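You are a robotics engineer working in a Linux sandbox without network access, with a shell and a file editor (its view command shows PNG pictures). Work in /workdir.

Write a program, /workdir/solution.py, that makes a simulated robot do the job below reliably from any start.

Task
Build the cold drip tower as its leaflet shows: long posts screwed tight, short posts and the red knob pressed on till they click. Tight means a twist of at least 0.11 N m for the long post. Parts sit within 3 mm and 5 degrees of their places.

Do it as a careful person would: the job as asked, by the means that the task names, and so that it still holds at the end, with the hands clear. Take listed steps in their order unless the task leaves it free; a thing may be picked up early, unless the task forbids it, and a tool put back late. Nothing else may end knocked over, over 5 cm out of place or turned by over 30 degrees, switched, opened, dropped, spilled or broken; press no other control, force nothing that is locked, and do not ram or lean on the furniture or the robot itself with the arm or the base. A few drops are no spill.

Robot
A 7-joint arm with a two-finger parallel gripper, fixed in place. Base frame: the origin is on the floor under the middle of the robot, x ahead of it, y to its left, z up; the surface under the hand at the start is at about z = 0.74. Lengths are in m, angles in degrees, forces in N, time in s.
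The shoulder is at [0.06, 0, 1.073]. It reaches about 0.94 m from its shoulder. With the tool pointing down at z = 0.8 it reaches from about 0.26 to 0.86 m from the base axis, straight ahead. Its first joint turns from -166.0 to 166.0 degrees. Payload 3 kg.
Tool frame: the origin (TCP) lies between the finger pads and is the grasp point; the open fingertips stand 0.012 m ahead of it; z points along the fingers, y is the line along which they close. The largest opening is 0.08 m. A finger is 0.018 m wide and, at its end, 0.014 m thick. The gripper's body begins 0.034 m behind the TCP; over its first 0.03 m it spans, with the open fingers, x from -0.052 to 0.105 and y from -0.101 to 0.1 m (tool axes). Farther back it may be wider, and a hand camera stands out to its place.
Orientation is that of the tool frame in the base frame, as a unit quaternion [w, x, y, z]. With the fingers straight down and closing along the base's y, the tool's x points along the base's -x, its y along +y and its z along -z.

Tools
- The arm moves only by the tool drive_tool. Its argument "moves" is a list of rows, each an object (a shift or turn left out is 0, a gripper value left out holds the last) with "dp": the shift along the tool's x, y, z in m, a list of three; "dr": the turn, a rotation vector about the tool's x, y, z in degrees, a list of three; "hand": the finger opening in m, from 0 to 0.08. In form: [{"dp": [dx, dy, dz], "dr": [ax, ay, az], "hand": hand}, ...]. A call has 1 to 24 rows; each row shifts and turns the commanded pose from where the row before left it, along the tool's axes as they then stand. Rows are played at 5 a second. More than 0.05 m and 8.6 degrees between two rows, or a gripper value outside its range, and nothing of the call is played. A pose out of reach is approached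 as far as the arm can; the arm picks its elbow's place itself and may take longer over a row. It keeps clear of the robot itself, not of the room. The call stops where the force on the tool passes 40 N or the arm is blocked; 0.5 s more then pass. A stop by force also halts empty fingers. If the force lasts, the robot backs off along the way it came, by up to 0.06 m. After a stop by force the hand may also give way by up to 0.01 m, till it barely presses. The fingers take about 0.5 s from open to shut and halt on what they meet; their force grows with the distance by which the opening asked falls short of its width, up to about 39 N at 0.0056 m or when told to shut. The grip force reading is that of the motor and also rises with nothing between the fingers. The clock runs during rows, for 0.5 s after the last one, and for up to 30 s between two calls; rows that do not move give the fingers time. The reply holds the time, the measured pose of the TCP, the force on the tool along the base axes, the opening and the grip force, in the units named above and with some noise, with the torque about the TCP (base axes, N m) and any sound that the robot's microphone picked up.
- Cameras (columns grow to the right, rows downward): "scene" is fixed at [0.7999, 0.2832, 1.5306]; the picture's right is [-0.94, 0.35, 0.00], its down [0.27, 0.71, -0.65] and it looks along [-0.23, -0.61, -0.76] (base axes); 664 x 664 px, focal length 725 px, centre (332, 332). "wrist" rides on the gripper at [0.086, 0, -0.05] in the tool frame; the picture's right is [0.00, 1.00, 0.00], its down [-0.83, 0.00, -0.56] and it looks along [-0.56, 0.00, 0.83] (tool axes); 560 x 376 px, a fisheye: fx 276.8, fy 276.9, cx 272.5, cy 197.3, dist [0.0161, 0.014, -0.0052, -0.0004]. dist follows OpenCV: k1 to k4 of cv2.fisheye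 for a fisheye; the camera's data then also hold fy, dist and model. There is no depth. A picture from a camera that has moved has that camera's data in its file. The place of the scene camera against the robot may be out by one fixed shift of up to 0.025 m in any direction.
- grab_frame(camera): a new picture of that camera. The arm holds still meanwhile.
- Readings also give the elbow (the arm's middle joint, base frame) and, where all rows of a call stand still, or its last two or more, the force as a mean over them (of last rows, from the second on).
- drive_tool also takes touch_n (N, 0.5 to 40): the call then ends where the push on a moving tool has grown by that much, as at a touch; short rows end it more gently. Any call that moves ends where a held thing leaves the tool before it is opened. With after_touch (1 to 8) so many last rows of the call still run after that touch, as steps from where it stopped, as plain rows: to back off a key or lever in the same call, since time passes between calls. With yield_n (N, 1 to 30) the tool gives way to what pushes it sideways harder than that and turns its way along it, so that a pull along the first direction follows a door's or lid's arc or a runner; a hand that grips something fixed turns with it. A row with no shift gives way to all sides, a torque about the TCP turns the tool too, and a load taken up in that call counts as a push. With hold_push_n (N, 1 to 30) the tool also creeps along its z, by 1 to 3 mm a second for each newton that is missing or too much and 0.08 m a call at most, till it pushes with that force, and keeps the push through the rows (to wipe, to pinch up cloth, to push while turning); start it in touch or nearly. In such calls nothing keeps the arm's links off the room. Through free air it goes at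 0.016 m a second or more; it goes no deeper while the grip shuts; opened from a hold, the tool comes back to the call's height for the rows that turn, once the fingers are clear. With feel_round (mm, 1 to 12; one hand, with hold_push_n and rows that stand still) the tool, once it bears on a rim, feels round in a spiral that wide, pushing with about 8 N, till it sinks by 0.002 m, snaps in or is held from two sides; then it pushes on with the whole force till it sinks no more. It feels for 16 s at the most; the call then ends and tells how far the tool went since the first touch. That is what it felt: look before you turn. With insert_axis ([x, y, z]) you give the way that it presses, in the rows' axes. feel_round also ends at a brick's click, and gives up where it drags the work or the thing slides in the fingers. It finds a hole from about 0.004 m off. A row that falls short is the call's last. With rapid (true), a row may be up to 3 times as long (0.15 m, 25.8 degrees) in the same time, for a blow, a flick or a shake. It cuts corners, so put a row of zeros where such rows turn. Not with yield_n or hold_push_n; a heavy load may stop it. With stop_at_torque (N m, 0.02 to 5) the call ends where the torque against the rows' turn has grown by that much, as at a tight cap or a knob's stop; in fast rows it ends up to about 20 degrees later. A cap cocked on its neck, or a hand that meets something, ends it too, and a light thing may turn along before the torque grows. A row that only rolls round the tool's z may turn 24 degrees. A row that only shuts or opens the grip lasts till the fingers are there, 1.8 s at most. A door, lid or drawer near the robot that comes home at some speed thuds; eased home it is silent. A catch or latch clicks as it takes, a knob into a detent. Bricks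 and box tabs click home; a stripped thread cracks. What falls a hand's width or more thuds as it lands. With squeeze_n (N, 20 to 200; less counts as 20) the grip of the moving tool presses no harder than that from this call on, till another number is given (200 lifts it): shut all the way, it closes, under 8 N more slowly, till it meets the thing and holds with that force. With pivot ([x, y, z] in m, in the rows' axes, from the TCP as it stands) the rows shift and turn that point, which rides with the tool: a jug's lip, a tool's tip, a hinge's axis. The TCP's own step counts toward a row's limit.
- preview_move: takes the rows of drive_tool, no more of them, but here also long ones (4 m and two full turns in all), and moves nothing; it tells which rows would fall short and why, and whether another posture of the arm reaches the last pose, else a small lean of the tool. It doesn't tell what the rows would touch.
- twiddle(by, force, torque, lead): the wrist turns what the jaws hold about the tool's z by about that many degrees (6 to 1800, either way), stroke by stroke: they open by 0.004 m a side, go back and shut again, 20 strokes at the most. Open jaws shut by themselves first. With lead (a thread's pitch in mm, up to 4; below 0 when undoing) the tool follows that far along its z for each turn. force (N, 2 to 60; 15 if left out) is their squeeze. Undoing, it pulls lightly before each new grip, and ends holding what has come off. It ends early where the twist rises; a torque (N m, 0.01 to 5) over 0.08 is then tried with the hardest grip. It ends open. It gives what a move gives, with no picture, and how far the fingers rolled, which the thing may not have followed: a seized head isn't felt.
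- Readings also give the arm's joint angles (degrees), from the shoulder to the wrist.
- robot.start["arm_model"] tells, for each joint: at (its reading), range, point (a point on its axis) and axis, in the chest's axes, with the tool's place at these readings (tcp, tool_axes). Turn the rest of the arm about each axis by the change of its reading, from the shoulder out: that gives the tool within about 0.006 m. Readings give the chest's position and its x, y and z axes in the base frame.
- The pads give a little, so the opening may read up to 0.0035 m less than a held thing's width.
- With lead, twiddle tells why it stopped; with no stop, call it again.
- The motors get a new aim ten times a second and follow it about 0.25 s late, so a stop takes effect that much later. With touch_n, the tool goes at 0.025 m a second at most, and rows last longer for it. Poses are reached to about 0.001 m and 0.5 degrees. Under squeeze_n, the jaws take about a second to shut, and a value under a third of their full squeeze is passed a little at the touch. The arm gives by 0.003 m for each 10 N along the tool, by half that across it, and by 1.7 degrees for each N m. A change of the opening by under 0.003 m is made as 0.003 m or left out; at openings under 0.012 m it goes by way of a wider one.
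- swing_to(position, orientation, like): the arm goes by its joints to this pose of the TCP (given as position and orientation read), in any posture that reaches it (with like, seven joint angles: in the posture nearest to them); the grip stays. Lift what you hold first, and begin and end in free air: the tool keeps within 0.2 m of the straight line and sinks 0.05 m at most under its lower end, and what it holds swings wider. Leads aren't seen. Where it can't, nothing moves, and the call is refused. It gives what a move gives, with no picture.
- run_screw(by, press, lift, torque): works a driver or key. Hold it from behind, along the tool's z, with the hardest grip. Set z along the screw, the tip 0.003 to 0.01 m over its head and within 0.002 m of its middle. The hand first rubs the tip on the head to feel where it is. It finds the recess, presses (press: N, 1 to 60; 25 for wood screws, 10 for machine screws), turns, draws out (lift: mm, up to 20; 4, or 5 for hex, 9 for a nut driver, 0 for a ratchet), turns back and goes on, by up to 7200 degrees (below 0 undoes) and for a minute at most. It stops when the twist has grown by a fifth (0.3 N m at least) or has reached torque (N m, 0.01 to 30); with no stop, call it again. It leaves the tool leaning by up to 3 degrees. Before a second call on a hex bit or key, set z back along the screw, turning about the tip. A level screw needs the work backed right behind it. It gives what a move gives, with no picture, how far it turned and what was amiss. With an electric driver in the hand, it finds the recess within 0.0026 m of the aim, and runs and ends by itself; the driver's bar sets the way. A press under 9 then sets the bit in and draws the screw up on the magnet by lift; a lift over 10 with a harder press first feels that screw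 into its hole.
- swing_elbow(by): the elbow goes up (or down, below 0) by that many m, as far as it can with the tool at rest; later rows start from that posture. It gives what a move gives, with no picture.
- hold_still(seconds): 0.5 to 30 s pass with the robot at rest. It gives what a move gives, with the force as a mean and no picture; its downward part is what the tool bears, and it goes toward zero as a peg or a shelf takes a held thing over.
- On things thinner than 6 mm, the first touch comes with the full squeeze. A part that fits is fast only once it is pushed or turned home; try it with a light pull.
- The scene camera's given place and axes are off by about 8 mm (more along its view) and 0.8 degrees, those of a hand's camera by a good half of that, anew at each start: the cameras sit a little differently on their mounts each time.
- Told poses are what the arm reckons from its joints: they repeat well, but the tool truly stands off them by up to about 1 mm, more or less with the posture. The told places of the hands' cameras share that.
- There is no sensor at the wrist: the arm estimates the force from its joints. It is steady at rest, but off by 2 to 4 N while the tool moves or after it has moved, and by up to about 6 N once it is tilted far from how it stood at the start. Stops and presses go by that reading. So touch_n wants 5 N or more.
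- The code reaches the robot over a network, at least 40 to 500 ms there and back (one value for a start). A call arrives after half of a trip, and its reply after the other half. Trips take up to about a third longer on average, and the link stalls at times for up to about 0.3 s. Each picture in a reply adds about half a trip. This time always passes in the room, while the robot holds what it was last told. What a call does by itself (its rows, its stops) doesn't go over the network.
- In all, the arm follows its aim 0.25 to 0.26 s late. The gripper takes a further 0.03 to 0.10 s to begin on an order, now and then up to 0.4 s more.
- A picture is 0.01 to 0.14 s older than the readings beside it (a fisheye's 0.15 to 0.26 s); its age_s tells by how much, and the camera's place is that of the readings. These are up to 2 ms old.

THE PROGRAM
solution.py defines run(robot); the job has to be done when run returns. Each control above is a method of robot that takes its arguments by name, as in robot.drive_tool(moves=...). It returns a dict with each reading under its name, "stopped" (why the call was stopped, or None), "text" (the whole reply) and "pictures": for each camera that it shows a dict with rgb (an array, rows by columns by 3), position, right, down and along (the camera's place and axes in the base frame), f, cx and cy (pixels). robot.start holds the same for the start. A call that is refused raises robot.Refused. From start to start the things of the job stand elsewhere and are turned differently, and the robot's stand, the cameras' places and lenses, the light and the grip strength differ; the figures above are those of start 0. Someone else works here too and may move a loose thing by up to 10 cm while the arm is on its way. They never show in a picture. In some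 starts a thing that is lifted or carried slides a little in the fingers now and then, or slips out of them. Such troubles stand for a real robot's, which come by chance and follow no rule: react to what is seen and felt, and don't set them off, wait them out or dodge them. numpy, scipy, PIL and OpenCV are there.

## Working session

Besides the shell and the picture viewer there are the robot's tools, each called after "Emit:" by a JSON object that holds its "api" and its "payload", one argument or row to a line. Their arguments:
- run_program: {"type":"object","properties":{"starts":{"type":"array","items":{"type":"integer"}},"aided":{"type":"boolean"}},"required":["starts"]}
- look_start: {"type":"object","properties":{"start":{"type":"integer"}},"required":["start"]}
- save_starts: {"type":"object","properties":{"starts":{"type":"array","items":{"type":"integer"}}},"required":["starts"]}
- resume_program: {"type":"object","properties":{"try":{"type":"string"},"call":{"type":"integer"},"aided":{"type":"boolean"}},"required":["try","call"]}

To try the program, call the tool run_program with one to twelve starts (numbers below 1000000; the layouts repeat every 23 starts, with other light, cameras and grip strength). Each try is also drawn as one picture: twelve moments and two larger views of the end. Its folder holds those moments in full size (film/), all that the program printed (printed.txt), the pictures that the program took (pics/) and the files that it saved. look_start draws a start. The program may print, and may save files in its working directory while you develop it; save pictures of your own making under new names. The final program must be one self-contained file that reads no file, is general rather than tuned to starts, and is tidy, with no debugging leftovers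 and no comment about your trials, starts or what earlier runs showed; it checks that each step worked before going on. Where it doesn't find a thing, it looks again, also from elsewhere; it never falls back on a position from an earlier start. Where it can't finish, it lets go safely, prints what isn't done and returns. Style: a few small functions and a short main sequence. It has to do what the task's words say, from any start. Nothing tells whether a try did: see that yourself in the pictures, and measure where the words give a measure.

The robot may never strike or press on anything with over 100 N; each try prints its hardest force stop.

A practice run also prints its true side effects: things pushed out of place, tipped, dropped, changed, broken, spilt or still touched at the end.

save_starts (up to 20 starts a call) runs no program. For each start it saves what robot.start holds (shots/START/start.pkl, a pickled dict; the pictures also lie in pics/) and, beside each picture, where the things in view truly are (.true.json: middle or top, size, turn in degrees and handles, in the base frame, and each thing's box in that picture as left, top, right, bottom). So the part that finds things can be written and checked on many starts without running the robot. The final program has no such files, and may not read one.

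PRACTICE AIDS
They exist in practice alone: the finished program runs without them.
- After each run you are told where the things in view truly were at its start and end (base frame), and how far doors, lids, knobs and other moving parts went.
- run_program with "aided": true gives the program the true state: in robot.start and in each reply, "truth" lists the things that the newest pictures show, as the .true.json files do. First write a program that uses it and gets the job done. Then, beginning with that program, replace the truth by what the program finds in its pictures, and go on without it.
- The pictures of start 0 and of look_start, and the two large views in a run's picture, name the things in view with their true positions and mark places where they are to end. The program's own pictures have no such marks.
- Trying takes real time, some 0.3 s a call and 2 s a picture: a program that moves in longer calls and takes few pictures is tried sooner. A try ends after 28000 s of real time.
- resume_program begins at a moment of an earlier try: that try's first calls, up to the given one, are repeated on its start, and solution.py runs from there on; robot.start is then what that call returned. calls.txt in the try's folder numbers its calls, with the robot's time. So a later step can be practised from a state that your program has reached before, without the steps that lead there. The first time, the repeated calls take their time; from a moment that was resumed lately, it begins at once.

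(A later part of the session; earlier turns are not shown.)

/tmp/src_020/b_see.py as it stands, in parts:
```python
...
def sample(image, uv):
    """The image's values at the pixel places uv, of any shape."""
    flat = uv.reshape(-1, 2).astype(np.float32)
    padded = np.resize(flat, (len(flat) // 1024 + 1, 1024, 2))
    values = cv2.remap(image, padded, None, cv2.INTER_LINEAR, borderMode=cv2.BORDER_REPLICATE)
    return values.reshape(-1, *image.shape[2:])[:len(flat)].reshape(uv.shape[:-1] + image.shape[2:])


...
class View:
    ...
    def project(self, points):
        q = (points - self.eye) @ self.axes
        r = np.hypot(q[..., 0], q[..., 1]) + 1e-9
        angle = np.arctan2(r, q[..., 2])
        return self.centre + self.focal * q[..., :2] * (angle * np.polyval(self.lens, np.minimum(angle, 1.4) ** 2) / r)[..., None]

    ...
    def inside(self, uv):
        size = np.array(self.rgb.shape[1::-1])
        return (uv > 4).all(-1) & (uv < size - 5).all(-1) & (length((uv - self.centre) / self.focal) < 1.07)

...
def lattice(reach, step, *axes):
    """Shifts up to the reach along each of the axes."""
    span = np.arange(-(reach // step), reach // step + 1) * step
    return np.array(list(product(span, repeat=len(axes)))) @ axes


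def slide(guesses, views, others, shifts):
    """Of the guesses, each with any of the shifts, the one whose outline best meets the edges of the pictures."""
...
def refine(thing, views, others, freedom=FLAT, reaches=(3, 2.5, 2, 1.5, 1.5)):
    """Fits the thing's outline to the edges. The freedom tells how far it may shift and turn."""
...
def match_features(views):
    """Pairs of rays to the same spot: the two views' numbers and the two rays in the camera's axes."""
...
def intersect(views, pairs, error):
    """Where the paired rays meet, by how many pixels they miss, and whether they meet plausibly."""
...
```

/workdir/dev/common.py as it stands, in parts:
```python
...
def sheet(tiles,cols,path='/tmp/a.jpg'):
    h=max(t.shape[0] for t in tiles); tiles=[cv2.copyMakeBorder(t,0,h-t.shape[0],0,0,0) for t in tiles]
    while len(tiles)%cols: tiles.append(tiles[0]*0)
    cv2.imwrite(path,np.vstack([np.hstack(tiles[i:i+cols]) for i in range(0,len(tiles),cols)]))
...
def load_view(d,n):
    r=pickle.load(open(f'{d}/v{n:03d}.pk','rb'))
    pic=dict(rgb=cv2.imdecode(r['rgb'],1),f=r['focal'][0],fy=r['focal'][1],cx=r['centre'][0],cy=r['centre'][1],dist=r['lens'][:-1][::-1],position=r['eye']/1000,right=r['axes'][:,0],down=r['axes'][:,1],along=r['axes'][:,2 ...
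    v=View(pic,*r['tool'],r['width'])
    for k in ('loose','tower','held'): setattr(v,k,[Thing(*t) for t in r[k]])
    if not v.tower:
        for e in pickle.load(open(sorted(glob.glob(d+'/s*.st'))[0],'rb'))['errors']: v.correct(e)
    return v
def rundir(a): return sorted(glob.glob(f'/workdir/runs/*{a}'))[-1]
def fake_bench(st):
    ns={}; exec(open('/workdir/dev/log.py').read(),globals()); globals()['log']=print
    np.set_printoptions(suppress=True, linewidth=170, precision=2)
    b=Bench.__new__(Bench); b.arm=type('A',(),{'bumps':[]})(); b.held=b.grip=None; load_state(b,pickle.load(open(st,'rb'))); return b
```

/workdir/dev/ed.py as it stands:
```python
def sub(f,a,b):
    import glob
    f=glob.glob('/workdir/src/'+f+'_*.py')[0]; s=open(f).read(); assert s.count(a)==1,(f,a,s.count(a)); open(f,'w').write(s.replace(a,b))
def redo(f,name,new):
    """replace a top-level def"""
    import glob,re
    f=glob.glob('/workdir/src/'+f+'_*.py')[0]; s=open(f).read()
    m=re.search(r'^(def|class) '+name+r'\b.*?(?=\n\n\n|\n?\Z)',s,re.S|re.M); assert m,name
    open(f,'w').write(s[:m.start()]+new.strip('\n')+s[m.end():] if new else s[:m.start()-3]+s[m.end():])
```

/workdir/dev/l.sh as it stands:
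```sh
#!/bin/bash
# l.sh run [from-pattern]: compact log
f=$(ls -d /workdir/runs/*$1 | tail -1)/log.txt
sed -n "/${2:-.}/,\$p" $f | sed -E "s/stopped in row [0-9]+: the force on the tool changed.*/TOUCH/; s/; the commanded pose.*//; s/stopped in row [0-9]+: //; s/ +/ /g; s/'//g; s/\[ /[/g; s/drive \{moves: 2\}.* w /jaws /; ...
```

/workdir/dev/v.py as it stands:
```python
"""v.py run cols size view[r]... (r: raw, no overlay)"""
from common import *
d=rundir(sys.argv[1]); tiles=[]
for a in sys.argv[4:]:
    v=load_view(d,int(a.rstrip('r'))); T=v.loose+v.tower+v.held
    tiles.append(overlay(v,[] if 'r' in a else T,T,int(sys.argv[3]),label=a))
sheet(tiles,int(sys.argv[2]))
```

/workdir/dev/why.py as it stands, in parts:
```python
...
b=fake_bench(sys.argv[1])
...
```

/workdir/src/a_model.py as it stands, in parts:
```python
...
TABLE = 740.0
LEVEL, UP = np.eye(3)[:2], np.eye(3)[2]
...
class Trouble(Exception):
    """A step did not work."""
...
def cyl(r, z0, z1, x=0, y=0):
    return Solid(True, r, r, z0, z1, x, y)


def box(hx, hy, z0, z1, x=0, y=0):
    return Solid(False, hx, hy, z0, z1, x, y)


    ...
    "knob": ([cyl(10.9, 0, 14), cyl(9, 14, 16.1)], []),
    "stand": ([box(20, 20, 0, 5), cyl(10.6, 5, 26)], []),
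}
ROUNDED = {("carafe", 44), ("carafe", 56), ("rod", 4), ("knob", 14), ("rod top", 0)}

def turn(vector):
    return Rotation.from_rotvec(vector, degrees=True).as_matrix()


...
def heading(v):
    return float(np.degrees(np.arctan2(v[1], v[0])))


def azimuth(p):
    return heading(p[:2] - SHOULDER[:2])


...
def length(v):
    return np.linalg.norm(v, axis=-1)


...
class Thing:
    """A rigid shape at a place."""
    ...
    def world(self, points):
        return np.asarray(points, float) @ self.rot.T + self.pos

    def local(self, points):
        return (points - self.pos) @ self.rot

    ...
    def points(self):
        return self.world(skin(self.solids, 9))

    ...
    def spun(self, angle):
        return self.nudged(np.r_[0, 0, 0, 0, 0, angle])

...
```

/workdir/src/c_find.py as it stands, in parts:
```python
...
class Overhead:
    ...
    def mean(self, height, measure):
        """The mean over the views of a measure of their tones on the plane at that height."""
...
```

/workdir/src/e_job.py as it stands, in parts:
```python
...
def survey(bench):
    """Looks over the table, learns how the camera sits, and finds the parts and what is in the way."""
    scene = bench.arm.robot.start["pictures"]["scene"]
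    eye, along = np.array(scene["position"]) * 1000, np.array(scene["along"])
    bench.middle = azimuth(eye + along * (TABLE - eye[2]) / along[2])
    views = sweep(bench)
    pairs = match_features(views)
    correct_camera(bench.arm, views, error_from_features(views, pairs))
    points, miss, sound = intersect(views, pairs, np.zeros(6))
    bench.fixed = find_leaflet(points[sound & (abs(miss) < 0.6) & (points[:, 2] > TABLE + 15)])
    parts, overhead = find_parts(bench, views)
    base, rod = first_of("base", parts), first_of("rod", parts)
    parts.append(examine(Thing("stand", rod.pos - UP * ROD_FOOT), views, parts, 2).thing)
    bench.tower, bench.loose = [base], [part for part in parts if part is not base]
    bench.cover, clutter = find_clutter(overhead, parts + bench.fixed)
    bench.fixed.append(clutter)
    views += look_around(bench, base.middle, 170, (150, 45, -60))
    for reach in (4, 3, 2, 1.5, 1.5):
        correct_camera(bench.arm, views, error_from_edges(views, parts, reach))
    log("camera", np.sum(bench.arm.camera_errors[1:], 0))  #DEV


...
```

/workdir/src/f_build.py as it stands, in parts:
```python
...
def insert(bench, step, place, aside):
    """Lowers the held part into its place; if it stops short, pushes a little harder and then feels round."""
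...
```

Emit:
{"api": "run_program", "payload": {
  "starts": [1,12,102,6,8,9]
}}

```text
start 1: the program ran to its end; ended at 1206 s after 510 calls; force stops 0; side effects: none; picture: runs/023_start1/film.png
truly, at the start (base frame, m): drip tower base middle [0.612, 0.177, 0.758], turned 82.0 degrees; cork coaster middle [0.574, 0.514, 0.744], turned -96.0 degrees; glass carafe middle [0.404, 0.071, 0.77], turned 121.0 degrees; carafe collar middle [0.637, 0.35, 0.748], turned 136.0 degrees; large shelf middle [0.667, -0.052, 0.75], turned -87.0 degrees; amber grounds glass middle [0.475, 0.171, 0.768], turned 178.0 degrees; filter disc middle [0.561, 0.362, 0.761], turned -109.0 degrees; spreader dish middle [0.754, 0.436, 0.747], turned -25.0 degrees; small shelf middle [0.734, 0.331, 0.745], turned -90.0 degrees; blue water glass middle [0.772, 0.535, 0.768], turned 87.0 degrees; valve rod middle [0.654, -0.163, 0.781], turned -90.0 degrees; water glass lid middle [0.855, -0.083, 0.747], turned 110.0 degrees; long post middle [0.774, 0.115, 0.799], turned 107.0 degrees; long post middle [0.785, 0.061, 0.799], turned 110.0 degrees; long post middle [0.769, -0.015, 0.799], turned 91.0 degrees; long post middle [0.87, -0.151, 0.799], turned 93.0 degrees
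truly, at the end (base frame, m): drip tower base middle [0.611, 0.177, 0.758], turned 82.0 degrees; cork coaster middle [0.612, 0.176, 0.766], turned -120.0 degrees; glass carafe middle [0.61, 0.177, 0.8], turned 158.0 degrees; carafe collar middle [0.61, 0.176, 0.831], turned 173.0 degrees; large shelf middle [0.612, 0.177, 0.878], turned -8.0 degrees; amber grounds glass middle [0.611, 0.178, 0.885], turned -115.0 degrees; spreader dish middle [0.611, 0.178, 0.915], turned -4.0 degrees; small shelf middle [0.612, 0.177, 0.946], turned 172.0 degrees; blue water glass middle [0.614, 0.177, 0.963], turned -25.0 degrees; water glass lid middle [0.614, 0.177, 0.992], turned 135.0 degrees; long post middle [0.553, 0.134, 0.822], turned 113.0 degrees; long post middle [0.568, 0.235, 0.822], turned -147.0 degrees; long post middle [0.669, 0.22, 0.822], turned 115.0 degrees; long post middle [0.654, 0.119, 0.822], turned 134.0 degrees; short post middle [0.64, 0.14, 0.916], turned 119.0 degrees; short post middle [0.574, 0.149, 0.916], turned 57.0 degrees
A mishap: the small shelf did not come between the fingers.
The tower is built.

start 12: the program ran to its end; ended at 1265 s after 514 calls; force stops 0; side effects: none; picture: runs/023_start12/film.png
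truly, at the start (base frame, m): drip tower base middle [0.68, 0.253, 0.758], turned 4.0 degrees; cork coaster middle [0.508, 0.184, 0.744], turned 56.0 degrees; glass carafe middle [0.556, 0.507, 0.77], turned 132.0 degrees; carafe collar middle [0.441, 0.307, 0.748], turned -117.0 degrees; large shelf middle [0.648, 0.049, 0.75], turned 95.0 degrees; amber grounds glass middle [0.569, 0.402, 0.768], turned -74.0 degrees; filter disc middle [0.433, 0.496, 0.761], turned -78.0 degrees; spreader dish middle [0.687, 0.611, 0.747], turned -43.0 degrees; small shelf middle [0.724, 0.405, 0.745], turned -80.0 degrees; blue water glass middle [0.699, 0.506, 0.768], turned 79.0 degrees; valve rod middle [0.615, -0.098, 0.781], turned -101.0 degrees; water glass lid middle [0.671, -0.234, 0.747], turned -165.0 degrees; long post middle [0.76, 0.127, 0.799], turned 115.0 degrees; long post middle [0.803, 0.055, 0.799], turned 106.0 degrees; long post middle [0.835, -0.049, 0.799], turned 93.0 degrees; long post middle [0.7, -0.114, 0.799], turned 61.0 degrees
truly, at the end (base frame, m): drip tower base middle [0.68, 0.253, 0.758], turned 4.0 degrees; cork coaster middle [0.68, 0.254, 0.766], turned 75.0 degrees; glass carafe middle [0.679, 0.254, 0.8], turned 122.0 degrees; carafe collar middle [0.679, 0.253, 0.831], turned -128.0 degrees; large shelf middle [0.68, 0.254, 0.878], turned 94.0 degrees; amber grounds glass middle [0.68, 0.253, 0.885], turned -85.0 degrees; spreader dish middle [0.681, 0.253, 0.915], turned -67.0 degrees; small shelf middle [0.681, 0.254, 0.946], turned 4.0 degrees; blue water glass middle [0.682, 0.255, 0.963], turned 70.0 degrees; water glass lid middle [0.682, 0.255, 0.992], turned -129.0 degrees; long post middle [0.734, 0.206, 0.822],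 turned 127.0 degrees; long post middle [0.625, 0.3, 0.822], turned 118.0 degrees; long post middle [0.633, 0.199, 0.822], turned 111.0 degrees; long post middle [0.727, 0.308, 0.822], turned 96.0 degrees; short post middle [0.645, 0.284, 0.916], turned -179.0 degrees; short post middle [0.65, 0.219, 0.916], turned 89.0 degrees
A mishap: a part has slipped from the fingers.
A mishap: the blue glass did not come between the fingers.
A mishap: a part has slipped from the fingers.
The tower is built.

start 102: the program ran to its end; ended at 1076 s after 475 calls; force stops 0; side effects: none; picture: runs/023_start102/film.png
truly, at the start (base frame, m): drip tower base middle [0.612, 0.207, 0.758], turned -92.0 degrees; cork coaster middle [0.765, 0.166, 0.744], turned -25.0 degrees; glass carafe middle [0.434, 0.235, 0.77], turned -65.0 degrees; carafe collar middle [0.622, 0.339, 0.748], turned 146.0 degrees; large shelf middle [0.657, 0.03, 0.75], turned -91.0 degrees; amber grounds glass middle [0.755, 0.26, 0.768], turned 160.0 degrees; filter disc middle [0.568, 0.43, 0.761], turned -27.0 degrees; spreader dish middle [0.592, 0.646, 0.747], turned -97.0 degrees; small shelf middle [0.754, 0.378, 0.745], turned -89.0 degrees; blue water glass middle [0.535, 0.544, 0.768], turned -89.0 degrees; valve rod middle [0.668, -0.079, 0.781], turned -86.0 degrees; water glass lid middle [0.894, 0.096, 0.747], turned -33.0 degrees; long post middle [0.749, 0.053, 0.799], turned 86.0 degrees; long post middle [0.77, 0.012, 0.799], turned 90.0 degrees; long post middle [0.733, -0.093, 0.799], turned 89.0 degrees; long post middle [0.815, -0.101, 0.799], turned 89.0 degrees
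truly, at the end (base frame, m): drip tower base middle [0.612, 0.206, 0.758], turned -92.0 degrees; cork coaster middle [0.613, 0.206, 0.766], turned 3.0 degrees; glass carafe middle [0.611, 0.204, 0.8], turned -82.0 degrees; carafe collar middle [0.611, 0.204, 0.831], turned 144.0 degrees; large shelf middle [0.612, 0.206, 0.878], turned 88.0 degrees; amber grounds glass middle [0.612, 0.206, 0.885], turned 8.0 degrees; spreader dish middle [0.612, 0.206, 0.915], turned 96.0 degrees; small shelf middle [0.613, 0.206, 0.946], turned -92.0 degrees; blue water glass middle [0.614, 0.205, 0.963], turned -117.0 degrees; water glass lid middle [0.613, 0.205, 0.992], turned -1.0 degrees; long post middle [0.562, 0.258, 0.822], turned 54.0 degrees; long post middle [0.661, 0.153, 0.822], turned 109.0 degrees; long post middle [0.559, 0.156, 0.822], turned 117.0 degrees; long post middle [0.664, 0.255, 0.822], turned 116.0 degrees; short post middle [0.579, 0.174, 0.916], turned 67.0 degrees; short post middle [0.644, 0.172, 0.916], turned -111.0 degrees
The tower is built.

start 6: the program ran to its end; ended at 1125 s after 486 calls; force stops 0; side effects: none; picture: runs/023_start6/film.png
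truly, at the start (base frame, m): drip tower base middle [0.678, 0.114, 0.758], turned -79.0 degrees; cork coaster middle [0.458, 0.133, 0.744], turned 85.0 degrees; glass carafe middle [0.689, 0.383, 0.77], turned -70.0 degrees; carafe collar middle [0.526, 0.318, 0.748], turned -42.0 degrees; large shelf middle [0.695, -0.109, 0.75], turned -175.0 degrees; amber grounds glass middle [0.417, 0.278, 0.768], turned 133.0 degrees; filter disc middle [0.613, 0.321, 0.761], turned -93.0 degrees; spreader dish middle [0.815, 0.423, 0.747], turned -161.0 degrees; small shelf middle [0.808, 0.281, 0.745], turned -86.0 degrees; blue water glass middle [0.707, 0.265, 0.768], turned 10.0 degrees; valve rod middle [0.621, -0.233, 0.781], turned -108.0 degrees; water glass lid middle [0.484, 0.022, 0.747], turned -130.0 degrees; long post middle [0.831, -0.028, 0.799], turned 95.0 degrees; long post middle [0.884, -0.085, 0.799], turned 110.0 degrees; long post middle [0.867, -0.129, 0.799], turned 125.0 degrees; long post middle [0.707, -0.258, 0.799], turned 93.0 degrees
truly, at the end (base frame, m): drip tower base middle [0.677, 0.114, 0.758], turned -79.0 degrees; cork coaster middle [0.677, 0.113, 0.766], turned 81.0 degrees; glass carafe middle [0.676, 0.113, 0.8], turned -89.0 degrees; large shelf middle [0.678, 0.114, 0.878], turned -169.0 degrees; amber grounds glass middle [0.678, 0.114, 0.885], turned 99.0 degrees; spreader dish middle [0.677, 0.114, 0.915], turned 91.0 degrees; small shelf middle [0.679, 0.113, 0.946], turned -169.0 degrees; blue water glass middle [0.679, 0.114, 0.963], turned 126.0 degrees; water glass lid middle [0.679, 0.114, 0.992], turned -119.0 degrees; long post middle [0.617, 0.154, 0.822], turned 75.0 degrees; long post middle [0.637,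 0.054, 0.822], turned 159.0 degrees; long post middle [0.717, 0.174, 0.822], turned 137.0 degrees; short post middle [0.703, 0.153, 0.916], turned 124.0 degrees; short post middle [0.639, 0.14, 0.916], turned -164.0 degrees; short post middle [0.652, 0.075, 0.916], turned 118.0 degrees; valve knob middle [0.679, 0.114, 1.01], turned -118.0 degrees
The tower is built.

start 8: the program ran to its end; ended at 574 s after 196 calls; force stops 0; side effects: none; picture: runs/023_start8/film.png
truly, at the start (base frame, m): drip tower base middle [0.714, 0.143, 0.758], turned 93.0 degrees; cork coaster middle [0.78, 0.431, 0.744], turned -169.0 degrees; glass carafe middle [0.474, 0.22, 0.77], turned -116.0 degrees; carafe collar middle [0.458, 0.431, 0.748], turned 146.0 degrees; large shelf middle [0.701, -0.093, 0.75], turned -88.0 degrees; amber grounds glass middle [0.648, 0.264, 0.768], turned 4.0 degrees; filter disc middle [0.694, 0.4, 0.761], turned 48.0 degrees; spreader dish middle [0.665, 0.493, 0.747], turned -62.0 degrees; small shelf middle [0.516, 0.097, 0.745], turned 9.0 degrees; blue water glass middle [0.76, 0.318, 0.768], turned 36.0 degrees; valve rod middle [0.664, -0.243, 0.781], turned -107.0 degrees; water glass lid middle [0.451, -0.161, 0.747], turned 47.0 degrees; long post middle [0.833, -0.031, 0.799], turned 61.0 degrees; long post middle [0.801, 0.029, 0.799], turned 71.0 degrees; long post middle [0.942, -0.023, 0.799], turned 80.0 degrees; long post middle [0.845, -0.188, 0.799], turned 97.0 degrees
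truly, at the end (base frame, m): drip tower base middle [0.714, 0.143, 0.758], turned 93.0 degrees; cork coaster middle [0.714, 0.142, 0.766], turned -76.0 degrees; glass carafe middle [0.714, 0.143, 0.8], turned -128.0 degrees; carafe collar middle [0.714, 0.143, 0.831], turned 104.0 degrees; large shelf middle [0.701, -0.093, 0.75], turned -88.0 degrees; amber grounds glass middle [0.648, 0.264, 0.768], turned 4.0 degrees; filter disc middle [0.694, 0.4, 0.761], turned 48.0 degrees; spreader dish middle [0.665, 0.493, 0.747], turned -62.0 degrees; small shelf middle [0.516, 0.097, 0.745], turned 9.0 degrees; blue water glass middle [0.76, 0.318, 0.768], turned 36.0 degrees; valve rod middle [0.664, -0.243, 0.781], turned -107.0 degrees; water glass lid middle [0.451, -0.161, 0.747], turned 47.0 degrees; long post middle [0.66, 0.191, 0.822], turned 77.0 degrees; long post middle [0.762, 0.197, 0.822], turned 82.0 degrees; long post middle [0.942, -0.023, 0.799], turned 80.0 degrees; long post middle [0.666, 0.089, 0.822], turned 135.0 degrees
A mishap: the hand cannot get at the long post.
A mishap: the hand cannot get at the long post.
A mishap: the hand cannot get at the long post.
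A mishap: the hand cannot get at the long post.
A mishap: the hand cannot get at the long post.
A mishap: the hand cannot get at the long post.
A mishap: the hand cannot get at the long post.
A mishap: the hand cannot get at the long post.
A mishap: the hand cannot get at the long post.
A mishap: the hand cannot get at the long post.
A mishap: the hand cannot get at the long post.
Stopped, as the long post could not be put in.
Not done: long post, large shelf, amber glass, filter, spreader, short post, short post, short post, short post, small shelf, blue glass, rod, lid, knob.

start 9: the program ran to its end; ended at 1031 s after 436 calls; force stops 0; side effects: none; picture: runs/023_start9/film.png
truly, at the start (base frame, m): drip tower base middle [0.73, 0.084, 0.758], turned -89.0 degrees; cork coaster middle [0.447, -0.044, 0.744], turned 78.0 degrees; glass carafe middle [0.462, 0.423, 0.77], turned -77.0 degrees; carafe collar middle [0.389, 0.128, 0.748], turned 63.0 degrees; large shelf middle [0.666, -0.113, 0.75], turned -78.0 degrees; amber grounds glass middle [0.57, 0.321, 0.768], turned 65.0 degrees; filter disc middle [0.407, 0.289, 0.761], turned -72.0 degrees; spreader dish middle [0.669, 0.448, 0.747], turned 67.0 degrees; small shelf middle [0.706, 0.346, 0.745], turned -1.0 degrees; blue water glass middle [0.576, 0.112, 0.768], turned 53.0 degrees; valve rod middle [0.686, -0.25, 0.781], turned -62.0 degrees; water glass lid middle [0.829, -0.31, 0.747], turned 178.0 degrees; long post middle [0.803, -0.027, 0.799], turned 96.0 degrees; long post middle [0.774, -0.079, 0.799], turned 76.0 degrees; long post middle [0.82, -0.138, 0.799], turned 93.0 degrees; long post middle [0.822, -0.234, 0.799], turned 119.0 degrees
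truly, at the end (base frame, m): drip tower base middle [0.73, 0.084, 0.758], turned -89.0 degrees; cork coaster middle [0.729, 0.083, 0.766], turned 79.0 degrees; glass carafe middle [0.729, 0.083, 0.8], turned -120.0 degrees; large shelf middle [0.731, 0.083, 0.878], turned -89.0 degrees; amber grounds glass middle [0.732, 0.082, 0.885], turned 35.0 degrees; spreader dish middle [0.731, 0.082, 0.915], turned 39.0 degrees; small shelf middle [0.731, 0.082, 0.946], turned 1.0 degrees; blue water glass middle [0.732, 0.083, 0.963], turned 84.0 degrees; water glass lid middle [0.733, 0.083, 0.992], turned -76.0 degrees; long post middle [0.779, 0.136, 0.822], turned 114.0 degrees; long post middle [0.68, 0.031, 0.822], turned 141.0 degrees; long post middle [0.677, 0.133, 0.822], turned 158.0 degrees; short post middle [0.698, 0.049, 0.916], turned 44.0 degrees; short post middle [0.764, 0.051, 0.916], turned -24.0 degrees; short post middle [0.697, 0.115, 0.916], turned 148.0 degrees; short post middle [0.763, 0.117, 0.916], turned 118.0 degrees
A mishap: the small shelf did not come between the fingers.
The tower is built.
```

```bash
cd /workdir && cat dev/why.py; ls runs/023_start8/*.st; dev/l.sh 023_start8 | cut -c1-600 | head -30; ls runs/023_start8/film
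```

```text
"""why.py state kind: why no grasp"""
from common import *
b=fake_bench(sys.argv[1])
for p in [t for t in b.loose if t.kind==sys.argv[2]]:
    print(p.pos,length(p.pos[:2]-SHOULDER[:2]), 'leaflet local', (p.pos-b.fixed[2].pos)@b.fixed[2].rot, b.fixed[0].solids[0].hy)
    pts=hand_points(opening_for(p)); rows=[]
    for g in grasp_poses(p,TILTS):
        w=stretch(g)
        if w<722:
            gaps={getattr(o,'kind','clutter')+str(i):min(clearance([raised(g,by) for by in (0,30,70,130)],pts,[o])) for i,o in enumerate(b.obstacles(p))}
            rows.append((-min(gaps.values()),str(to_coordinates(g)[3:].round()),round(tilt_of(g)),round(w),round((pts@g.rot[2]).min()+g.pos[2]-TABLE),{k:round(v) for k,v in gaps.items() if v<10}))
    for r in sorted(rows,key=lambda r:r[0])[:9]: print(*r[1:])
runs/023_start8/s027.st
runs/023_start8/s068.st
runs/023_start8/s085.st
runs/023_start8/s103.st
runs/023_start8/s126.st
runs/023_start8/s145.st
runs/023_start8/s181.st
runs/023_start8/s183.st
runs/023_start8/s185.st
runs/023_start8/s187.st
runs/023_start8/s189.st
runs/023_start8/s191.st
runs/023_start8/s193.st
runs/023_start8/s195.st
 view 0| view 1| view 2| view 3| view 4| view 5| view 6| view 7| view 8| found [(amber glass, 0.51), (rod, 0.49), (spreader, 0.47), (carafe, 0.32)]| view 9| view 10| view 11| camera [-0.5 -0.3 -0.4 0 0. 0 1.3]
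== STATE call 27 coaster real 81| CLEAR long post| TROUBLE the hand cannot get at the long post| #28 jaws 79.9 | CLEAR long post| TROUBLE the hand cannot get at the long post| #30 jaws 79.9 | take coaster [31.1 841. 756.2 15.7 -17.4 4.8] 20.68| #34 jaws 75.9 | view 12| seen 0.61 [-0.3 -0.7 0 ]| #37 {touch_n: 7} [779.6 433.5 755.7] F [-0.8, 0.1, 2.3] w 75.9 | view 13| at [-0.4 0 -0.5] 0.53 [-1.3 0. 0.4]| #39 jaws 53.5 | view 14| shut 0.53 [-1.3 0.3 0.4]| spot room 68.44| bring [37.3 655.6 755.8 112.5 7.1 16.5] 27.84| view 15| grip 0.59 0.59 0.66 [0.3 0.1 -0.5]| #47 {touch_n: 6.0} [581.5 397.2 7
== STATE call 68 carafe real 121| take carafe [28.2 469.3 782. 45. 0 0. ] 56.59| #70 jaws 76.6 | view 22| seen 0.44 [0 0.1 0. ]| #73 {touch_n: 7} [473.9 221.4 782. ] F [-0.6, -0.5, 1.8] w 76.6 | view 23| at [0.2 -0.3 0. ] 0.31 [-1.1 0.3 0. ]| #75 jaws 53.5 | view 24| shut 0.3 [-0.4 0.1 0. ]| bring [12.4 669.5 812.2 48.7 0.3 -0.1] 30.43| view 25| SLID 0.26 0.28 0.31 [0 -0.1 1.1]| tower 0.61 [0.5 0.4] 0.04| #81 {touch_n: 6} [714.5 144.6 812.2] F [-1.3, 0.0, 1.7] w 53.5 TOUCH| down [0. 0.2 1.2]| #82 jaws 66.3 | view 26| tower 0.67 [-0.4 0. ] 0.05| placed 0.47 [1.2 -0.6 -0.1] 0.14
== STATE call 85 collar real 142| take collar [47.4 588.3 758. 45. 0 0. ] 77.11| #88 jaws 66.3 | view 27| seen 0.64 [-0.6 0.2 0. ]| #91 {touch_n: 7} [458. 432.9 757.3] F [-0.7, 1.0, 1.0] w 66.3 | view 28| at [0.4 -0.2 -0.7] 0.56 [0. 0.1 0 ]| #93 jaws 44.9 | view 29| shut 0.57 [0. -0.6 0 ]| bring [12.5 669.5 841.3 37.8 -0.1 0.1] 42.2| view 30| grip 0.73 0.73 0.67 [-0.2 0.2 0.8]| tower 0.7 [0.3 -0.2] 0.01| carrier 0.47 [0.7 -0.5]| #99 {touch_n: 6} [715.2 144.3 840.9] F [-0.8, 0.1, 2.4] w 44.9 TOUCH| down [0.4 0.4 0.3]| #100 jaws 58.1 | view 31| tower 0.71 [0.2 -0.5] -0.05| placed 0.76 [0.3 0.5 0
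== STATE call 103 long post real 165| CLEAR long post| TROUBLE the hand cannot get at the long post| #104 jaws 66.0 | CLEAR long post| TROUBLE the hand cannot get at the long post| #106 jaws 73.9 | take long post [2.3 742.7 837. 60. 0 0. ] 19.43| #109 jaws 43.9 | view 32| seen 0.69 [-0.6 -0.3 0 ]| #112 {touch_n: 7} [801. 30.9 836. ] F [-0.8, -0.4, 1.4] w 43.9 | view 33| at [-0.4 1. -1. ] 0.73 [-1. 0.1 0 ]| #114 jaws 21.8 | view 34| shut 0.59 [-0.8 0.3 0 ]| bring [15.7 729.5 858.1 49.4 -0.2 0.1] 37.17| view 35| grip 0.53 0.53 0.56 [0. 0 -0.]| tower 0.65 [0.1 0. ] -0.15| #120 {touch_n: 6} [762.7
== STATE call 126 long post real 246| take long post [-2.2 774.2 837. 45. 0 0 ] 61.3| #128 jaws 44.2 | view 37| seen 0.63 [0. 0.3 0 ]| #131 {touch_n: 7} [833.3 -28.6 836.9] F [-0.9, -1.5, 0.8] w 44.2 | view 38| at [-0.4 0.4 -0.1] 0.6 [-0.5 0. 0 ]| #133 jaws 21.5 | view 39| shut 0.65 [-0.5 0.6 0 ]| bring [17.7 630.7 859. 43.2 0. 0 ] 20.45| view 40| grip 0.53 0.54 0.55 [0.2 -0.3 0.5]| tower 0.65 [0.7 0.4] -0.07| #139 {touch_n: 6} [660.7 193.5 861.9] F [-2.1, -0.5, 2.5] w 21.5 TOUCH| down [-0.9 0 3.4]| #140 twidd {by: 1440, force: 15, torque: 0.16, lead: 1.0} [659.9 192.8 857.8] F [-0.4, -0.5, 0.
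== STATE call 145 long post real 331| take long post [-13.3 808.6 837. 45.6 -8.5 8.5] 99.0| #148 jaws 44.2 | view 42| seen 0.77 [-0.6 0.2 0 ]| #151 {touch_n: 7} [846.1 -185.8 836.5] F [-0.6, -1.4, 0.5] w 44.2 | view 43| at [-0.1 0.4 -0.5] 0.71 [-0.7 -0.3 0.1]| #153 jaws 21.8 | view 44| shut 0.71 [-0.7 0.4 0.1]| spot room 66.14| bring [-18.6 744.6 836.6 51.1 -7.5 9.4] 52.05| view 45| grip 0.8 0.8 0.76 [-0.2 0.1 0.9]| #159 {touch_n: 6.0} [766.3 -238.3 836.3] F [-1.2, -0.3, 1.8] w 21.8 TOUCH| down [0.2 -0.5 0.6]| #160 jaws 34.0 | view 46| set 0.75 [-0.1 -1.1 0 ]| take long post [-18.7 745.2 837. 
== STATE call 181 long post real 416| TROUBLE the hand cannot get at the long post| #182 jaws 42.2 
== STATE call 183 long post real 418| TROUBLE the hand cannot get at the long post| #184 jaws 50.2 
== STATE call 185 long post real 419| TROUBLE the hand cannot get at the long post| #186 jaws 58.1 
== STATE call 187 long post real 420| TROUBLE the hand cannot get at the long post| #188 jaws 66.3 
== STATE call 189 long post real 421| TROUBLE the hand cannot get at the long post| #190 jaws 74.2 
== STATE call 191 long post real 423| TROUBLE the hand cannot get at the long post| #192 jaws 79.9 
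== STATE call 193 long post real 424| TROUBLE the hand cannot get at the long post| #194 jaws 79.9 
== STATE call 195 long post real 425
== STATE call 195 end real 425| 
00_0s.png
01_23s.png
02_44s.png
03_77s.png
04_99s.png
05_126s.png
06_164s.png
07_194s.png
08_228s.png
09_336s.png
10_450s.png
11_574s.png
```

View /workdir/runs/023_start8/film.png

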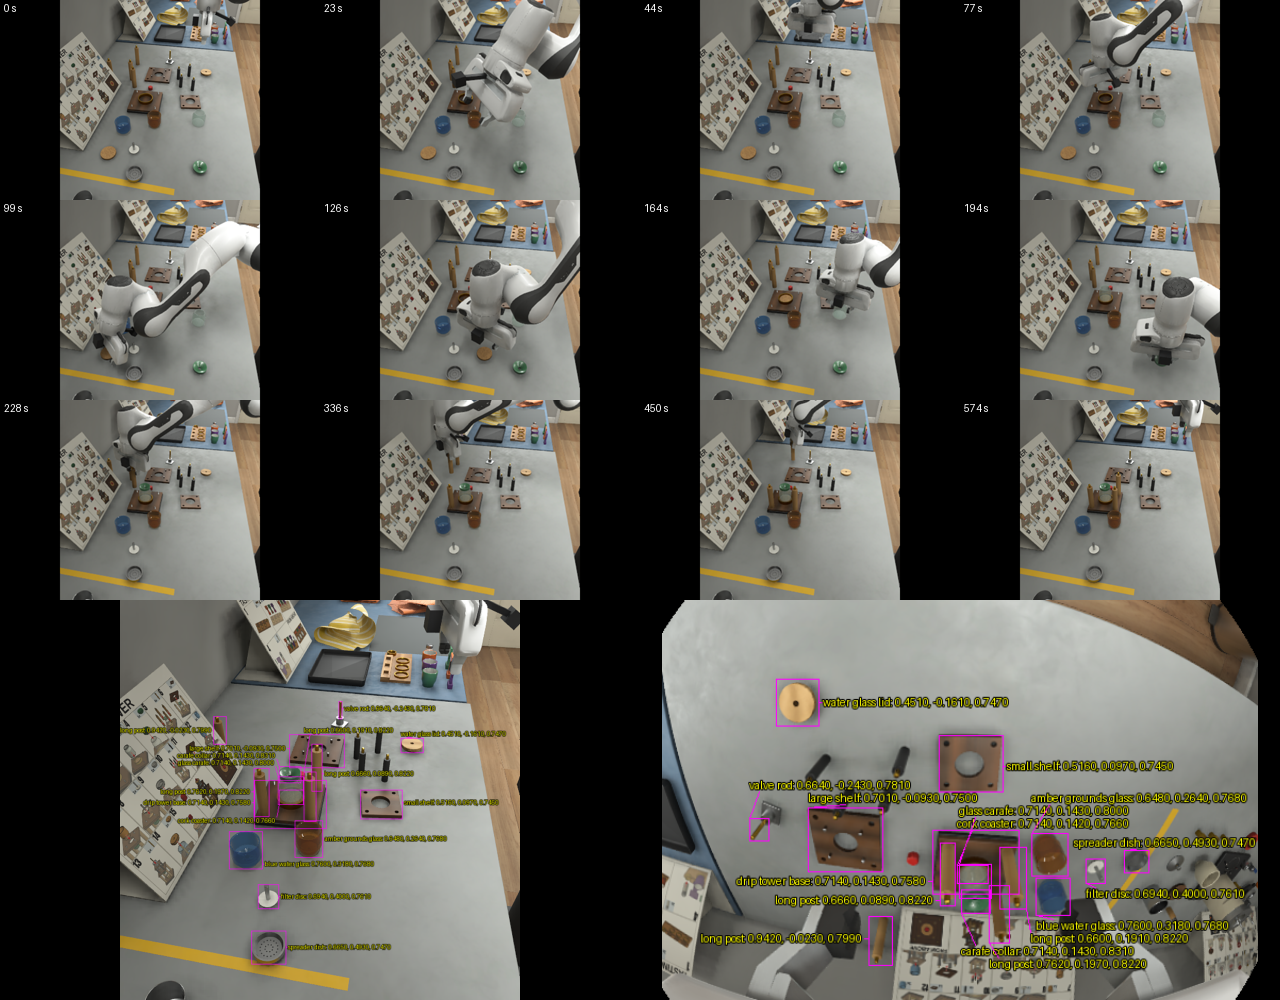

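```bash
cd /workdir/dev && python why.py ../runs/023_start8/s181.st "long post"; python v.py 023_start8 3 520 5r 6r 7r
```

```text
[943.   -20.59 740.  ] 883.2402185823588 leaflet local [ -53.7  -253.35 -272.1 ] 223.4303264592264
[-120.  -35.   44.] 54 709 82 {'leaflet21': -3}
[-124.  -32.   38.] 48 713 82 {'leaflet21': -4}
[-127.  -27.   31.] 40 720 82 {'leaflet21': -5, 'leaflet22': 7}
[190. -40.   7.] 40 694 82 {'leaflet21': -7}
[192. -47.   9.] 48 688 82 {'leaflet21': -8}
[193. -53.  11.] 54 687 82 {'long post20': -7, 'leaflet21': -8}
[189. -30.   5.] 30 710 82 {'leaflet21': -8, 'leaflet22': 8, 'leaflet23': 8}
[197. -29.   8.] 30 711 82 {'leaflet21': -8, 'leaflet22': 0, 'leaflet23': 5}
[197. -29.   8.] 30 711 82 {'leaflet21': -8, 'leaflet22': 0, 'leaflet23': 5}
```

View /tmp/a.jpg

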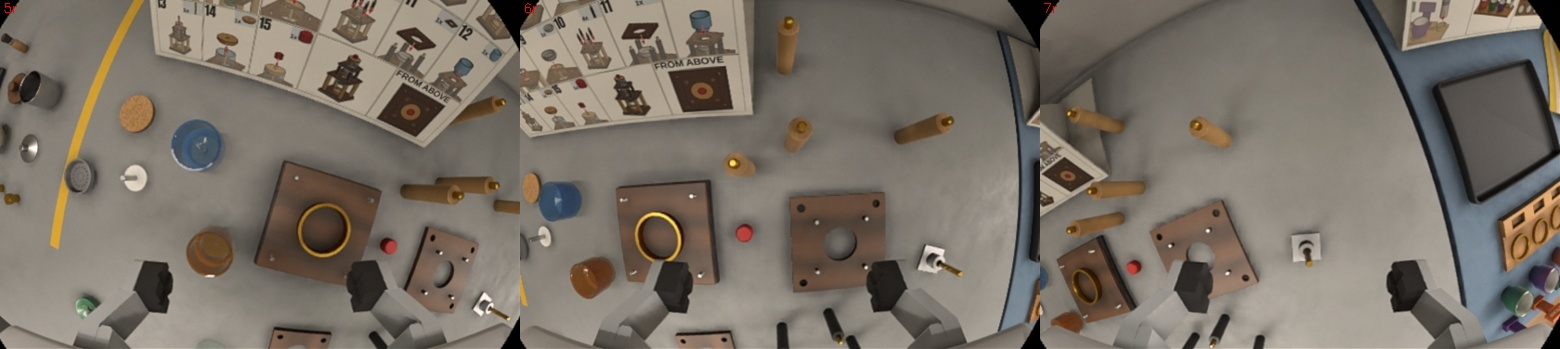

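```bash
cd /workdir/dev && cat > leaf2.py <<'E'
from common import *
tiles=[]
for r in sys.argv[1:]:
    d=rundir(r); b=fake_bench(sorted(glob.glob(d+'/s*.st'))[0]); L=b.fixed[0]
    vs=[load_view(d,i) for i in range(12)]
    y,z=np.meshgrid(np.arange(250,-250,-1.),np.arange(20,-330,-1.)); P=L.world(np.dstack([0*y,y,z]))
    best=np.zeros(y.shape); im=np.zeros(y.shape+(3,),'u1')
    for v in vs:
        uv=v.project(P); w=sample(v.open_area,uv)*v.inside(uv)*abs((P-v.eye)@L.rot[:,0])/length(P-v.eye)**3
        m=w>best; im[m]=sample(v.rgb,uv)[m][:,::-1]; best[m]=w[m]
    for yy in (-210,210): im[::4,250+yy]=(0,0,255)
    for zz in (-306,-9): im[20-zz,::4]=(0,0,255)
    cv2.putText(im,r,(3,12),0,.42,(0,0,255),1); tiles.append(im); print(r,L.pos,heading(L.rot[:,1])-90,L.solids[0].hy)
sheet(tiles,3)
E
python leaf2.py 023_start8 023_start1 023_start12 023_start102 023_start6 023_start9
```

```text
023_start8 [1022.82  233.4  1005.  ] 0.4570946838381502 223.4303264592264
023_start1 [ 974.65  258.47 1005.  ] -0.3866340738101428 224.19012040857305
023_start12 [ 970.96  342.44 1005.  ] -0.1018504628859489 218.0
023_start102 [ 974.35  374.78 1005.  ] -0.8922186029516155 231.081656713614
023_start6 [1030.12  242.09 1005.  ] -1.8814523342526996 218.0
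023_start9 [ 973.82  229.11 1005.  ] 0.3375126508989723 218.67187872213407
```

View /tmp/a.jpg

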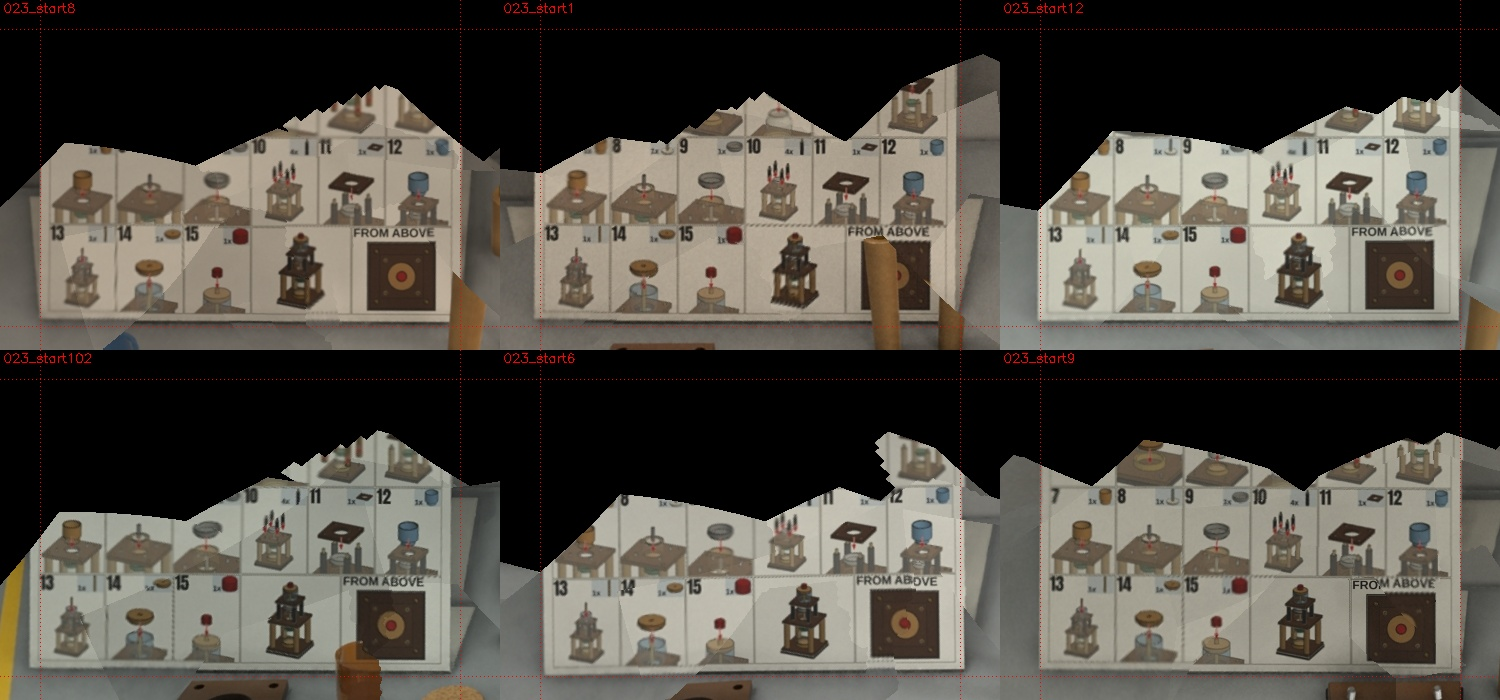

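```bash
cd /workdir && cp -r src /tmp/src_023 && python - <<'E'
import sys; sys.path.insert(0,'dev')
from ed import *
redo('c','find_leaflet','''
def find_leaflet(points, views):
    """The leaning leaflet and its prop, as a fan of sheets: from the spots printed on its front, then from its edges."""
    lean, best = 30.0, np.zeros(len(points), bool)
    for yaw in azimuth(np.median(points, 0)) + np.arange(-70, 70.0):
        depth = points @ turn(UP * yaw) @ turn([0, lean, 0])[:, 0]
        on = abs(depth - np.median(depth)) < 4
        if on.sum() > best.sum():
            best, facing = on, turn(UP * yaw)
    if best.sum() < 30:
        raise Trouble("the leaflet is not to be seen")
    x, y, z = (points[best] @ facing).T
    ridge = [np.median(x + (TABLE + 265 - z) * np.tan(np.radians(lean))), np.percentile(y, [0.4, 99.6]).mean(), TABLE + 265]
    front = Thing("leaflet front", facing @ ridge, facing @ turn([0, lean - 90, 0]))
    front = slide([front.spun(angle) for angle in range(-2, 3)], views, [], lattice(18, 0.5, facing[:, 1]))
    front = refine(front, views, [], (1, 2, 0.01, 0.01, 0.01, 0.5)).thing
    return [Thing("leaflet", front.pos, front.rot @ turn([0, 90 - lean + angle, 0]), [box(15, 212, -306, 0, 14)])
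            for angle in (lean, 18, 6)]
''')
sub('a','''    "stand": ([box(20, 20, 0, 5), cyl(10.6, 5, 26)], []),
''','''    "stand": ([box(20, 20, 0, 5), cyl(10.6, 5, 26)], []),
    "leaflet front": ([box(150, 210, -0.1, 0, -150), box(146, 202, -0.1, 0, -146)], []),
''')
sub('e','(points[:, 2] > TABLE + 15)])','(points[:, 2] > TABLE + 15)], views)')
E
cd dev && python - <<'E'
s=open('leaf2.py').read()
s=s.replace("""    y,z=np.mesh""","""    pairs=match_features(vs[:9]); points,miss,sound=intersect(vs[:9],pairs,np.zeros(6)); L=find_leaflet(points[sound & (abs(miss) < 0.6) & (points[:, 2] > TABLE + 15)], vs[:9])[0]
    y,z=np.mesh""").replace("tiles.append(im)","tiles.append(im[130:])")
open('leaf2.py','w').write(s)
E
python leaf2.py 023_start8 023_start1 023_start12 023_start102 023_start6 023_start9 020_start2 020_start20 020_start105 022_start106 022_start107 022_start108
```

```text
023_start8 [1023.46  231.66 1005.  ] 0.08946582243783041 212
023_start1 [ 975.02  262.81 1005.  ] -0.6445044562922959 212
023_start12 [ 971.02  343.59 1005.  ] 0.06661655407239664 212
023_start102 [ 975.75  382.6  1005.  ] -1.5037947300972974 212
023_start6 [1028.74  239.78 1005.  ] -0.7572643617577768 212
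023_start9 [ 973.46  227.37 1005.  ] -0.04750120631115351 212
020_start2 [1016.22  309.33 1005.  ] -1.011931267021879 212
020_start20 [ 970.27  284.78 1005.  ] 0.36379812999894057 212
020_start105 [ 977.63  340.69 1005.  ] 1.2301665603020098 212
022_start106 [ 956.65  304.26 1005.  ] -0.8777681510950686 212
022_start107 [1009.85  197.23 1005.  ] -3.194914571185862 212
022_start108 [ 972.42  278.36 1005.  ] -0.0366371717252747 212
```

View /tmp/a.jpg

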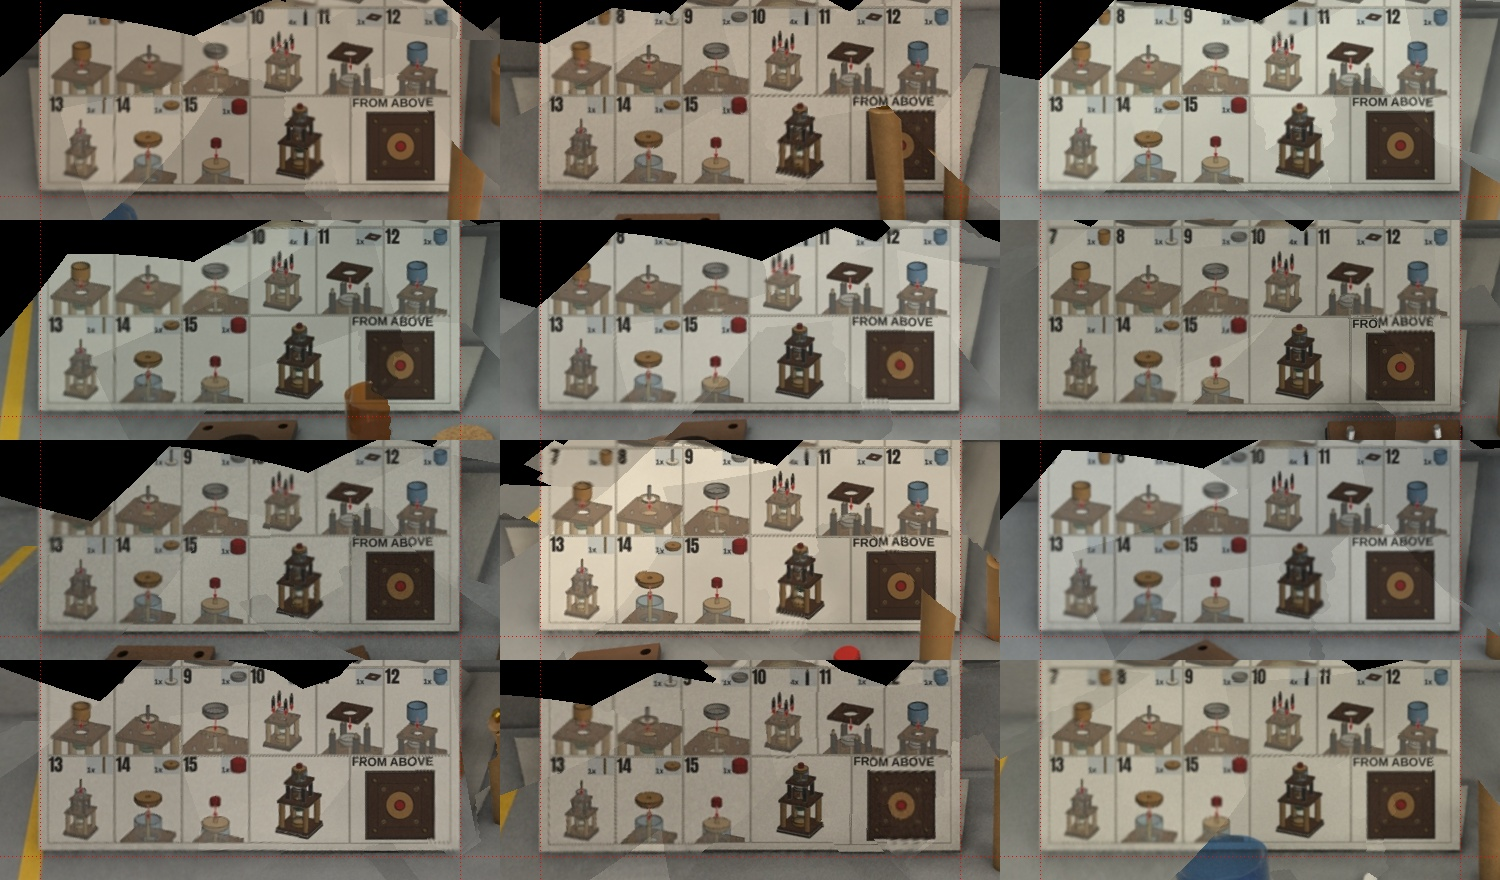

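```bash
cd /workdir/dev && cat >> common.py <<'E'
def releaf(b,d):
    vs=[load_view(d,i) for i in range(9)]; pairs=match_features(vs); points,miss,sound=intersect(vs,pairs,np.zeros(6))
    P=points[sound & (abs(miss) < 0.6) & (points[:, 2] > TABLE + 15)]; b.fixed[:3]=find_leaflet(P, vs); return P
E
cat > t9.py <<'E'
from common import *
for r in sys.argv[1:]:
    d=rundir(r); b=fake_bench(sorted(glob.glob(d+'/s*.st'))[0]); P=releaf(b,d); q=b.fixed[0].local(P); q=q[abs(q[:,0])<8]
    A=np.c_[np.ones(len(q)),q[:,1],q[:,2]+230]; x=least_squares(lambda x:A@x-q[:,0],np.zeros(3),loss='cauchy',f_scale=.7).x
    print(r,len(q),'off %.1f yaw %.2f lean %.2f'%(x[0],np.degrees(x[1]),np.degrees(x[2])))
E
python t9.py 023_start8 023_start1 023_start102 023_start6 020_start2 020_start105 022_start107
sed -i 's/^b=fake_bench(sys.argv\[1\])$/b=fake_bench(sys.argv[1]); releaf(b,os.path.dirname(sys.argv[1]))/' why.py
python why.py ../runs/023_start8/s181.st "long post"; grep -E "CLEAR|take lid" ../runs/023_start102/log.txt
```

```text
023_start8 782 off -0.8 yaw -0.05 lean -0.03
023_start1 506 off -0.3 yaw -0.06 lean 0.08
023_start102 453 off 0.2 yaw 0.05 lean 0.11
023_start6 445 off 0.1 yaw 0.16 lean 0.19
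020_start2 330 off 0.0 yaw -0.05 lean -0.17
020_start105 640 off -0.7 yaw 0.16 lean 0.23
022_start107 557 off -1.5 yaw -0.19 lean 0.20
[943.   -20.59 740.  ] 883.2402185823588 leaflet local [ -52.7  -252.14 -271.99] 212
[-124.  -32.   38.] 48 713 82 {'leaflet21': 4}
[-120.  -35.   44.] 54 709 82 {'leaflet21': 4}
[-127.  -27.   31.] 40 720 82 {'leaflet21': 2}
[205. -51.  20.] 54 687 82 {'long post20': 3, 'leaflet21': 2}
[205. -51.  20.] 54 687 82 {'long post20': 3, 'leaflet21': 2}
[202. -46.  16.] 48 689 82 {'leaflet21': 1}
[202. -46.  16.] 48 689 82 {'leaflet21': 1}
[217. -34.  23.] 40 704 82 {'leaflet21': 1}
[221. -40.  29.] 48 696 82 {'leaflet21': 1}
take lid [   6.6  838.5  759.5 -108.7  -23.9   50. ] 13.81
take lid [  1.6 745.4 759.5  45.   -0.    0. ] 22.27
```

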